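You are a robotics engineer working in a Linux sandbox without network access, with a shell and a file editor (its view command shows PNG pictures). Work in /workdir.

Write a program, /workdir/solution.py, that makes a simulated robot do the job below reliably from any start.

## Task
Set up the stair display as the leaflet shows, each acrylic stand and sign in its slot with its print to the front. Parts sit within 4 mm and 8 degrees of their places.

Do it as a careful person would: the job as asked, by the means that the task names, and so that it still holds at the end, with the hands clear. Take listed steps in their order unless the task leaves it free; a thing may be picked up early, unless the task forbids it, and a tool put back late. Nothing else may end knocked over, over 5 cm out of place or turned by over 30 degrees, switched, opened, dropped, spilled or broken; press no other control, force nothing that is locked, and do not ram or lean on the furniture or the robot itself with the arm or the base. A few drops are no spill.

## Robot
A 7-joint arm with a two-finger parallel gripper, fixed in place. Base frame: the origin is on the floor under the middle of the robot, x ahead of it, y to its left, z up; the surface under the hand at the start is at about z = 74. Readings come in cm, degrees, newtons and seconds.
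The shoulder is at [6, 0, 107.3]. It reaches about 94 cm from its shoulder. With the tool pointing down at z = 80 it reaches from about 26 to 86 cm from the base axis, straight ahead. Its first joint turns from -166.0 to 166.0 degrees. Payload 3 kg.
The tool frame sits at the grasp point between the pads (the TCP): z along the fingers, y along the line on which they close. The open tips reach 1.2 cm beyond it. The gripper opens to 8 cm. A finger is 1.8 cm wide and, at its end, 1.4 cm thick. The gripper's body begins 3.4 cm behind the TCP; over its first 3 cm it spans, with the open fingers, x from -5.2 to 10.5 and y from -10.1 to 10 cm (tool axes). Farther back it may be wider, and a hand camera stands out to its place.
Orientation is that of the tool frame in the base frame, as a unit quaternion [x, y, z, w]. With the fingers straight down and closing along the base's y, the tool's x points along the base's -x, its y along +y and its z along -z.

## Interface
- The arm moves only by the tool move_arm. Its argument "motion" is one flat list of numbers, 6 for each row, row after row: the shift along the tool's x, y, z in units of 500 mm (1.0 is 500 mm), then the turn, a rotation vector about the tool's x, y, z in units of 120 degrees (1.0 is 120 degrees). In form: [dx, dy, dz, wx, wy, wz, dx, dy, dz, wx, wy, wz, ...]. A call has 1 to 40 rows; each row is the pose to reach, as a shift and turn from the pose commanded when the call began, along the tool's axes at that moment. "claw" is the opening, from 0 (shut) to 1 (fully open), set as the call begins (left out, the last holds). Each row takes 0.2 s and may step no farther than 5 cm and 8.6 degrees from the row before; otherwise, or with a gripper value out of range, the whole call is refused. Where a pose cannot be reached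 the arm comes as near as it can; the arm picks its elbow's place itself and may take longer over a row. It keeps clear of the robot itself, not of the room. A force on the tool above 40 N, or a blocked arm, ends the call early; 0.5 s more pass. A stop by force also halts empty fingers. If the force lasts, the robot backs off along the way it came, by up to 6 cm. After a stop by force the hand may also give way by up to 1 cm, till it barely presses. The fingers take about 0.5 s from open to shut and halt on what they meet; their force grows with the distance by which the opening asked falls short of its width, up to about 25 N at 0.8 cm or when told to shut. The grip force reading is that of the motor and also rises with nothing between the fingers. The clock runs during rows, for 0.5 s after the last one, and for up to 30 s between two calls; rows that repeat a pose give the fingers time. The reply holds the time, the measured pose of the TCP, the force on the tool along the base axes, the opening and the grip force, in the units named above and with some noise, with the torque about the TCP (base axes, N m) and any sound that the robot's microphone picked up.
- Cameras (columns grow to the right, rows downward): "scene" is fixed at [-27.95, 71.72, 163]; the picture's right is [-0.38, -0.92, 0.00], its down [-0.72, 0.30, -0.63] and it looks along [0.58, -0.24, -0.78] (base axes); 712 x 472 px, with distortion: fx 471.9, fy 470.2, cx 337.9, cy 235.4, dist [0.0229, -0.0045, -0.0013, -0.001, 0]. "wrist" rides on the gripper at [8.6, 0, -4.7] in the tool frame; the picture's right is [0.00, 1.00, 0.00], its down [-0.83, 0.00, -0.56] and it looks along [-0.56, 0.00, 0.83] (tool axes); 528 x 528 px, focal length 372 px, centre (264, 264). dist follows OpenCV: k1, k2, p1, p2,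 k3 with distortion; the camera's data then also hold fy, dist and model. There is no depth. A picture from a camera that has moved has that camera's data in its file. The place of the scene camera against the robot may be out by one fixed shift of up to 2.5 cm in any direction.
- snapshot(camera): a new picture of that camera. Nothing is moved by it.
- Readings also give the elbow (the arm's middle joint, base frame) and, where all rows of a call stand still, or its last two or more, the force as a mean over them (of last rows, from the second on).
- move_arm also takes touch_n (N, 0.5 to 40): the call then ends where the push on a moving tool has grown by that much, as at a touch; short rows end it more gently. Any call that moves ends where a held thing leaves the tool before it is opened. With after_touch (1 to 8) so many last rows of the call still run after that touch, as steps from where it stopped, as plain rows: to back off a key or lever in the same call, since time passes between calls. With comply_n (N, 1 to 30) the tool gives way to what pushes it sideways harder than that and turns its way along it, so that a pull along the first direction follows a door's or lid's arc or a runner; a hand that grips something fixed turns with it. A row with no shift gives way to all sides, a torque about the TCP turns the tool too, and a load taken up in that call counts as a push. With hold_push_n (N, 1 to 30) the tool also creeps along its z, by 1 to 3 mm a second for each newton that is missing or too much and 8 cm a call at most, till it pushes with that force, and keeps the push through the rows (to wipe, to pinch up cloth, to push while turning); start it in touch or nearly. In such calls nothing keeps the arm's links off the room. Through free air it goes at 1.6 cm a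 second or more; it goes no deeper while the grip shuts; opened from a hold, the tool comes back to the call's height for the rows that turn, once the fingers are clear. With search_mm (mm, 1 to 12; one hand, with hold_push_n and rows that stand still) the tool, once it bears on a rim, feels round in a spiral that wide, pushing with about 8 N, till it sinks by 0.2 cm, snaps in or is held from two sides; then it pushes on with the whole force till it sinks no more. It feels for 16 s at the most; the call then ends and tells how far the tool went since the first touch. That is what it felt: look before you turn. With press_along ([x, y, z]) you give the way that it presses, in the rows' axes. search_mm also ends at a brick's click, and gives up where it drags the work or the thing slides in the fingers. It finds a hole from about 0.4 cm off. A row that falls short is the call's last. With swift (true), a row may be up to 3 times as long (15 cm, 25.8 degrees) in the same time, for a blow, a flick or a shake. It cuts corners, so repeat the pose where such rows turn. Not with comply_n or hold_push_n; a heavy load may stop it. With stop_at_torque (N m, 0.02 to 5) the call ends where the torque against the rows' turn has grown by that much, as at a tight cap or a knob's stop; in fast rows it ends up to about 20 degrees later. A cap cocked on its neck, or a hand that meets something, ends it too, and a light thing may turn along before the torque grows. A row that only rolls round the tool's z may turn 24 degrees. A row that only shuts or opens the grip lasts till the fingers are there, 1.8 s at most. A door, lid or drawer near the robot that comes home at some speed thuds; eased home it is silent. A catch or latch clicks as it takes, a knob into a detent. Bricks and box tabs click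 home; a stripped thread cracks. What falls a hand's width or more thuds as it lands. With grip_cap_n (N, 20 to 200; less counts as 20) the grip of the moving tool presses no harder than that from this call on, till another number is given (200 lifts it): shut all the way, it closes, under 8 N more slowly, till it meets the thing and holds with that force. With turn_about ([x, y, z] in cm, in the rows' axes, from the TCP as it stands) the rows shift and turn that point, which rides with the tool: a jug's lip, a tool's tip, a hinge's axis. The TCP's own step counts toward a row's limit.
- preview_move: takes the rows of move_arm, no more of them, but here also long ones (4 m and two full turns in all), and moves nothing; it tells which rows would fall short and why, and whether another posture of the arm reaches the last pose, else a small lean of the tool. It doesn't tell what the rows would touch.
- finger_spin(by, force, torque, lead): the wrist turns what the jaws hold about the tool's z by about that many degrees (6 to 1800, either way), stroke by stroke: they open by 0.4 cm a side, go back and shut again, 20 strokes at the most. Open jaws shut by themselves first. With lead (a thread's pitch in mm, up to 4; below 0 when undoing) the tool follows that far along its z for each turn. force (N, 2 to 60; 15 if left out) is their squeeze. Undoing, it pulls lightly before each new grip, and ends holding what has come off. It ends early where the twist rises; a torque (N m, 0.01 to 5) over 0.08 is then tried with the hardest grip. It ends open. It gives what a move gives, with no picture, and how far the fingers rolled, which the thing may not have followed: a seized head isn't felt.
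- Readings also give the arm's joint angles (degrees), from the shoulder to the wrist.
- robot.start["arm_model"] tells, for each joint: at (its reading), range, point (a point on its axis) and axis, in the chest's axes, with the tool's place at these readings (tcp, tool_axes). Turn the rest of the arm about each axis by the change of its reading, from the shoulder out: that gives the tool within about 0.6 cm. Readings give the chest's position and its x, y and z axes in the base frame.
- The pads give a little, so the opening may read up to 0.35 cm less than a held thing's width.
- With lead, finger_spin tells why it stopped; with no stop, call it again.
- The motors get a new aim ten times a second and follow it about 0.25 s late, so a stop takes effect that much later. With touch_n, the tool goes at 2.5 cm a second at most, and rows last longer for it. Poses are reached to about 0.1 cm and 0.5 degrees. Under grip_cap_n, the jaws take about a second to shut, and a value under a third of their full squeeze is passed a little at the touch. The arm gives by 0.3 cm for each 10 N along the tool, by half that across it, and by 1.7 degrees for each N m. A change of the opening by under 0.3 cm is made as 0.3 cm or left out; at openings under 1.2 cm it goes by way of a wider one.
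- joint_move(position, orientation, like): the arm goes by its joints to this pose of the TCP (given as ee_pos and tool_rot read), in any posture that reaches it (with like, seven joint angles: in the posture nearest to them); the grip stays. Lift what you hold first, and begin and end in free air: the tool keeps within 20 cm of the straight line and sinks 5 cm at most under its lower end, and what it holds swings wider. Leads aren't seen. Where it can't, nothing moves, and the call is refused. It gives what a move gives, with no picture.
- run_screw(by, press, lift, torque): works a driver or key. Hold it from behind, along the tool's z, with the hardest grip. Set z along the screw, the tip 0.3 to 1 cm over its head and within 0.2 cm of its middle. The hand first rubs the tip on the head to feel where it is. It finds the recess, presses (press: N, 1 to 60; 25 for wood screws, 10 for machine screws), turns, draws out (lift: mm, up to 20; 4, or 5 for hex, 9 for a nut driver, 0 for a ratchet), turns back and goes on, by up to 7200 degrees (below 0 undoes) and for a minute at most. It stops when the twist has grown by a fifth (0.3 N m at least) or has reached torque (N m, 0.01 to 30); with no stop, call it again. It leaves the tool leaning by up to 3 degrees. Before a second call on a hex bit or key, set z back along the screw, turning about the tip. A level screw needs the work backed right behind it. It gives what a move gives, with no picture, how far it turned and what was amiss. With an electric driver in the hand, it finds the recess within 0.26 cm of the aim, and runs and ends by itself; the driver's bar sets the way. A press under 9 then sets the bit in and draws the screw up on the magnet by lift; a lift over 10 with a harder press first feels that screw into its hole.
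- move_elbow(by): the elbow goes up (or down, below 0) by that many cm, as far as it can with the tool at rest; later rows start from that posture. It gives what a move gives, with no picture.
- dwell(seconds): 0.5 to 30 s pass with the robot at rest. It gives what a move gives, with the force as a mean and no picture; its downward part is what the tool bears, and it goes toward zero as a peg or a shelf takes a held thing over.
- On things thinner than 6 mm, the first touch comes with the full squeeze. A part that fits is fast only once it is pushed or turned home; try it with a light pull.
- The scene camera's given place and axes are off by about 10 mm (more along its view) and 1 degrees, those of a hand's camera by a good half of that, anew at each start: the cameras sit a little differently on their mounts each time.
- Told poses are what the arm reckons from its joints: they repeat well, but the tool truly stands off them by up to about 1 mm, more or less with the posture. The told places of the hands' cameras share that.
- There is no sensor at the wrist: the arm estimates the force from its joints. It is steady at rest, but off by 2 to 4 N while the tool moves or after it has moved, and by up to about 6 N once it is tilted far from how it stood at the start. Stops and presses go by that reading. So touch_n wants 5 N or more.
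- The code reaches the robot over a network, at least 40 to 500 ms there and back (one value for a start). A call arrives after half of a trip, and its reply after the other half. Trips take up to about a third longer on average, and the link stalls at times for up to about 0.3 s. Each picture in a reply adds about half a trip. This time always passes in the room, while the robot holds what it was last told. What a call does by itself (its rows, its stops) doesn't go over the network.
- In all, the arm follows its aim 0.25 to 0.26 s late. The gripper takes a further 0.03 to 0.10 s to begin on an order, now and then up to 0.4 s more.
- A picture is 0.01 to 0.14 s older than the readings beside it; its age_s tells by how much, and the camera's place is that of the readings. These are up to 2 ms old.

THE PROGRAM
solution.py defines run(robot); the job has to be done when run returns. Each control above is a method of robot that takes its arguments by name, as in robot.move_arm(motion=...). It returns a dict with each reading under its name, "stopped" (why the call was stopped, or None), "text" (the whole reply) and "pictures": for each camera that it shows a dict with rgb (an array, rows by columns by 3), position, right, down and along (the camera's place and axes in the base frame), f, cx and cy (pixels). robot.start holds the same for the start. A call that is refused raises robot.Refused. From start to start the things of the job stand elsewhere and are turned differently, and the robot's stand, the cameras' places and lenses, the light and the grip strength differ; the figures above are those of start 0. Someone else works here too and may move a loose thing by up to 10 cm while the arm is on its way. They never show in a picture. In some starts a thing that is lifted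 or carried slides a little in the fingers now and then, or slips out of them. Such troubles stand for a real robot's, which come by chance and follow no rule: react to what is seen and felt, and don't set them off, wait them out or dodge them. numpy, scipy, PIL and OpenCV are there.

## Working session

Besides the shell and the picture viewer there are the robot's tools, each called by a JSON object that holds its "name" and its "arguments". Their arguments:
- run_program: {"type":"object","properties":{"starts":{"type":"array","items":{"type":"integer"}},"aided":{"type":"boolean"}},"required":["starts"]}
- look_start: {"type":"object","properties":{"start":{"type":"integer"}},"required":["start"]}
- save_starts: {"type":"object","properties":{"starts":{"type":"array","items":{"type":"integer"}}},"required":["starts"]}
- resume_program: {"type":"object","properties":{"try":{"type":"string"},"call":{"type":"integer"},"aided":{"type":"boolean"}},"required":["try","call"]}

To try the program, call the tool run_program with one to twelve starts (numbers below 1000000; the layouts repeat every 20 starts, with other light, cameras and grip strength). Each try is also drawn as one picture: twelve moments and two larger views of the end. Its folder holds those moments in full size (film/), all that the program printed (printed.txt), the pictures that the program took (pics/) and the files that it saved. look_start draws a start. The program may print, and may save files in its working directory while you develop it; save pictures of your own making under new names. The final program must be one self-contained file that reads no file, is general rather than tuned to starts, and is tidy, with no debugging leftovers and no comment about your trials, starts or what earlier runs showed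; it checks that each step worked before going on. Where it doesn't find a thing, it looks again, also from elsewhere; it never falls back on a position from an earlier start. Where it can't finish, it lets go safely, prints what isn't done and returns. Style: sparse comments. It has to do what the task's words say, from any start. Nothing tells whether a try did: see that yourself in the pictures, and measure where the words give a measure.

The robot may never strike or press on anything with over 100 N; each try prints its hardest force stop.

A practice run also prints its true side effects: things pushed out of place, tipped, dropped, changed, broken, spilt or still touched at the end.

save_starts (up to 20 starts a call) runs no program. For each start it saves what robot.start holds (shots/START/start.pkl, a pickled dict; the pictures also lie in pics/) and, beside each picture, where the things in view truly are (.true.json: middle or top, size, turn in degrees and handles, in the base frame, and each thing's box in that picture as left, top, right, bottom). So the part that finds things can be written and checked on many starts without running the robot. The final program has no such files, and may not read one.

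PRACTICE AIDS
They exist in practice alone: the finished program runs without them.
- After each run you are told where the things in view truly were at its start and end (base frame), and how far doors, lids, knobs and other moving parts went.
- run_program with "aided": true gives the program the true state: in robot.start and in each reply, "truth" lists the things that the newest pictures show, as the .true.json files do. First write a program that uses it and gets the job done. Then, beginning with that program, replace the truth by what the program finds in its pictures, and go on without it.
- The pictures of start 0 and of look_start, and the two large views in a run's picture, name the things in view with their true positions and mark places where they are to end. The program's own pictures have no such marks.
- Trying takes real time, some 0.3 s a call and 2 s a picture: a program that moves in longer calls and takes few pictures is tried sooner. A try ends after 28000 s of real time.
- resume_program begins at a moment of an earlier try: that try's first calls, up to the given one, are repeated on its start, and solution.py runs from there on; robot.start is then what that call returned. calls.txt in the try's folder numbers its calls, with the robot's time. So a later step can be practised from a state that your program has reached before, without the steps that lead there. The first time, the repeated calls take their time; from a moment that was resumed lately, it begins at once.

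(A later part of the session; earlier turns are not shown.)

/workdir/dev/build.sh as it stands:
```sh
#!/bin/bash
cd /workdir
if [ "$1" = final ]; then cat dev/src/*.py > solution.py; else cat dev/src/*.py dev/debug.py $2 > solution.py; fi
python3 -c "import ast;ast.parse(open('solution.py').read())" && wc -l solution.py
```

```bash
cd /workdir && dev/build.sh; for d in runs/027*; do echo "== $d $(tail -1 $d/log.txt)"; grep -E "PRINT|DRAG|BLOCK|Traceback|rough|PRESS" $d/log.txt | grep -v ": let go" | sed 's/^\[[0-9]* [0-9]*s //; s/PRINT //; s/  */ /g; s/tcp\[[^]]*\]//' | cut -c1-70 | tr '\n' ';' | cut -c1-1100; echo; done
```

```text
2043 solution.py
== runs/027_start725 [552 1094s p148] real 1142 cpu 135
p15] LETGO side panel [29. 74. 84.] 7/33;p21] side panel: the side panel slipped out of the fingers;p41] LETGO shelf [10. 60. 86.] 5/22;p50] LETGO cloud [63. 14. 85.] 4/21;p76] LETGO rabbit [61. 29. 86.] 6/18;p93] LETGO bear [48. 23. 81.] 2/17;p111] price: the price slipped out of the fingers;p130] LETGO name plate [57. 36. 82.] 9/17;p148] The display is set up.;

== runs/027_start728 [464 1023s p115] real 1071 cpu 87
p30] LETGO shelf [ 3. 58. 76.] 3/19;p50] LETGO cat [54. 29. 89.] 9/17;p55] STEP cat c0.9 w6.0  tilt5/0 -> None False rel0.0/0 up0 rough;p70] LETGO rabbit [62. 30. 86.] 7/17;p84] LETGO frog [63. 21. 82.] 2/19;p115] The display is set up.;

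== runs/027_start730 [430 950s p115] real 967 cpu 97
p11] LETGO side panel [72. 40. 84.] 2/16;p26] side panel: it was not in its slot;p39] LETGO shelf [52. 51. 82.] 5/17;p63] LETGO cat [ 52. -20. 81.] 2/30;p81] LETGO frog [60. -9. 81.] 7/31;p94] LETGO bird [67. 3. 81.] 9/31;p115] The display is set up.;

== runs/027_start731 [413 704s p102] real 802 cpu 79
p30] LETGO cloud [63. 32. 85.] 8/20;p39] LETGO star [53. 37. 86.] 9/17;p44] STEP star c1.4 w5.3  tilt15/15 -> None False rel0.0/0 up0 rough;p56] LETGO fish [55. 42. 85.] 7/16;p91] LETGO name plate [76. 39. 80.] 2/16;p102] The display is set up.;

== runs/027_start733 [828 1826s p243] real 1849 cpu 333
p11] LETGO side panel [68. 38. 84.] 6/14;p21] LETGO side panel [72. 34. 90.] 6/19;p33] side panel: it does not go in;p43] LETGO shelf [50. 35. 80.] 8/15;p53] LETGO shelf [54. 38. 81.] 6/15;p73] fish: the fish slipped out of the fingers;p78] STEP fish c4.3 w5.3  tilt27/15 -> None False rel0.0/0 up2 rough;p109] LETGO bird [58. -1. 94.] 9/15;p130] LETGO name plate [65. -3. 91.] 9/19;p135] name plate: no way to grip it;p145] DRAG name plate True;p155] DRAG name plate True;p175] name plate: something is in the fingers' way;p181] name plate: something is in the fingers' way;p187] name plate: something is in the fingers' way;p193] name plate: something is in the fingers' way;p199] name plate: something is in the fingers' way;p205] name plate: something is in the fingers' way;p211] name plate: something is in the fingers' way;p217] name plate: something is in the fingers' way;p223] name plate: something is in the fingers' way;p229] name plate: something is in the fingers' way;p235] name plate: something is in the fingers' way;p241] name plate: something is in the fingers' way;p243] Not in pl

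== runs/027_start734 [367 708s p106] real 782 cpu 81
p68] LETGO name plate [ 30. -67. 80.] 2/20;p77] the name plate is not to be seen;p86] name plate: the name plate is not to be seen;p95] name plate: the name plate is not to be seen;p106] The display is set up.;

== runs/027_start735 [339 653s p86] real 713 cpu 59
p28] LETGO shelf [59. 49. 82.] 4/19;p44] LETGO fish [58. 1. 85.] 7/17;p49] STEP fish c0.9 w5.1  tilt5/0 -> None False rel0.0/0 up0 rough;p86] The display is set up.;

== runs/027_start737 [1761 2532s p248] real 2959 cpu 54
p11] LETGO side panel [27. 63. 84.] 8/12;p19] side panel: it does not go in;p27] side panel: it does not go in;p34] side panel: it does not go in;p42] side panel: it does not go in;p49] side panel: it does not go in;p56] side panel: it does not go in;p64] side panel: it does not go in;p72] side panel: it does not go in;p79] side panel: it does not go in;p86] side panel: it does not go in;p93] side panel: it does not go in;p100] side panel: it does not go in;p108] side panel: it does not go in;p115] side panel: it does not go in;p123] side panel: it does not go in;p131] side panel: it does not go in;p138] side panel: it does not go in;p147] side panel: it does not go in;p154] side panel: it does not go in;p162] side panel: it does not go in;p170] side panel: it does not go in;p177] side panel: it does not go in;p185] side panel: it does not go in;p192] side panel: it does not go in;p199] side panel: it does not go in;p206] side panel: it does not go in;p213] side panel: it does not go in;p220] side panel: it does not go in;p228] side panel: it does not go in;p235] side panel: it does 
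```

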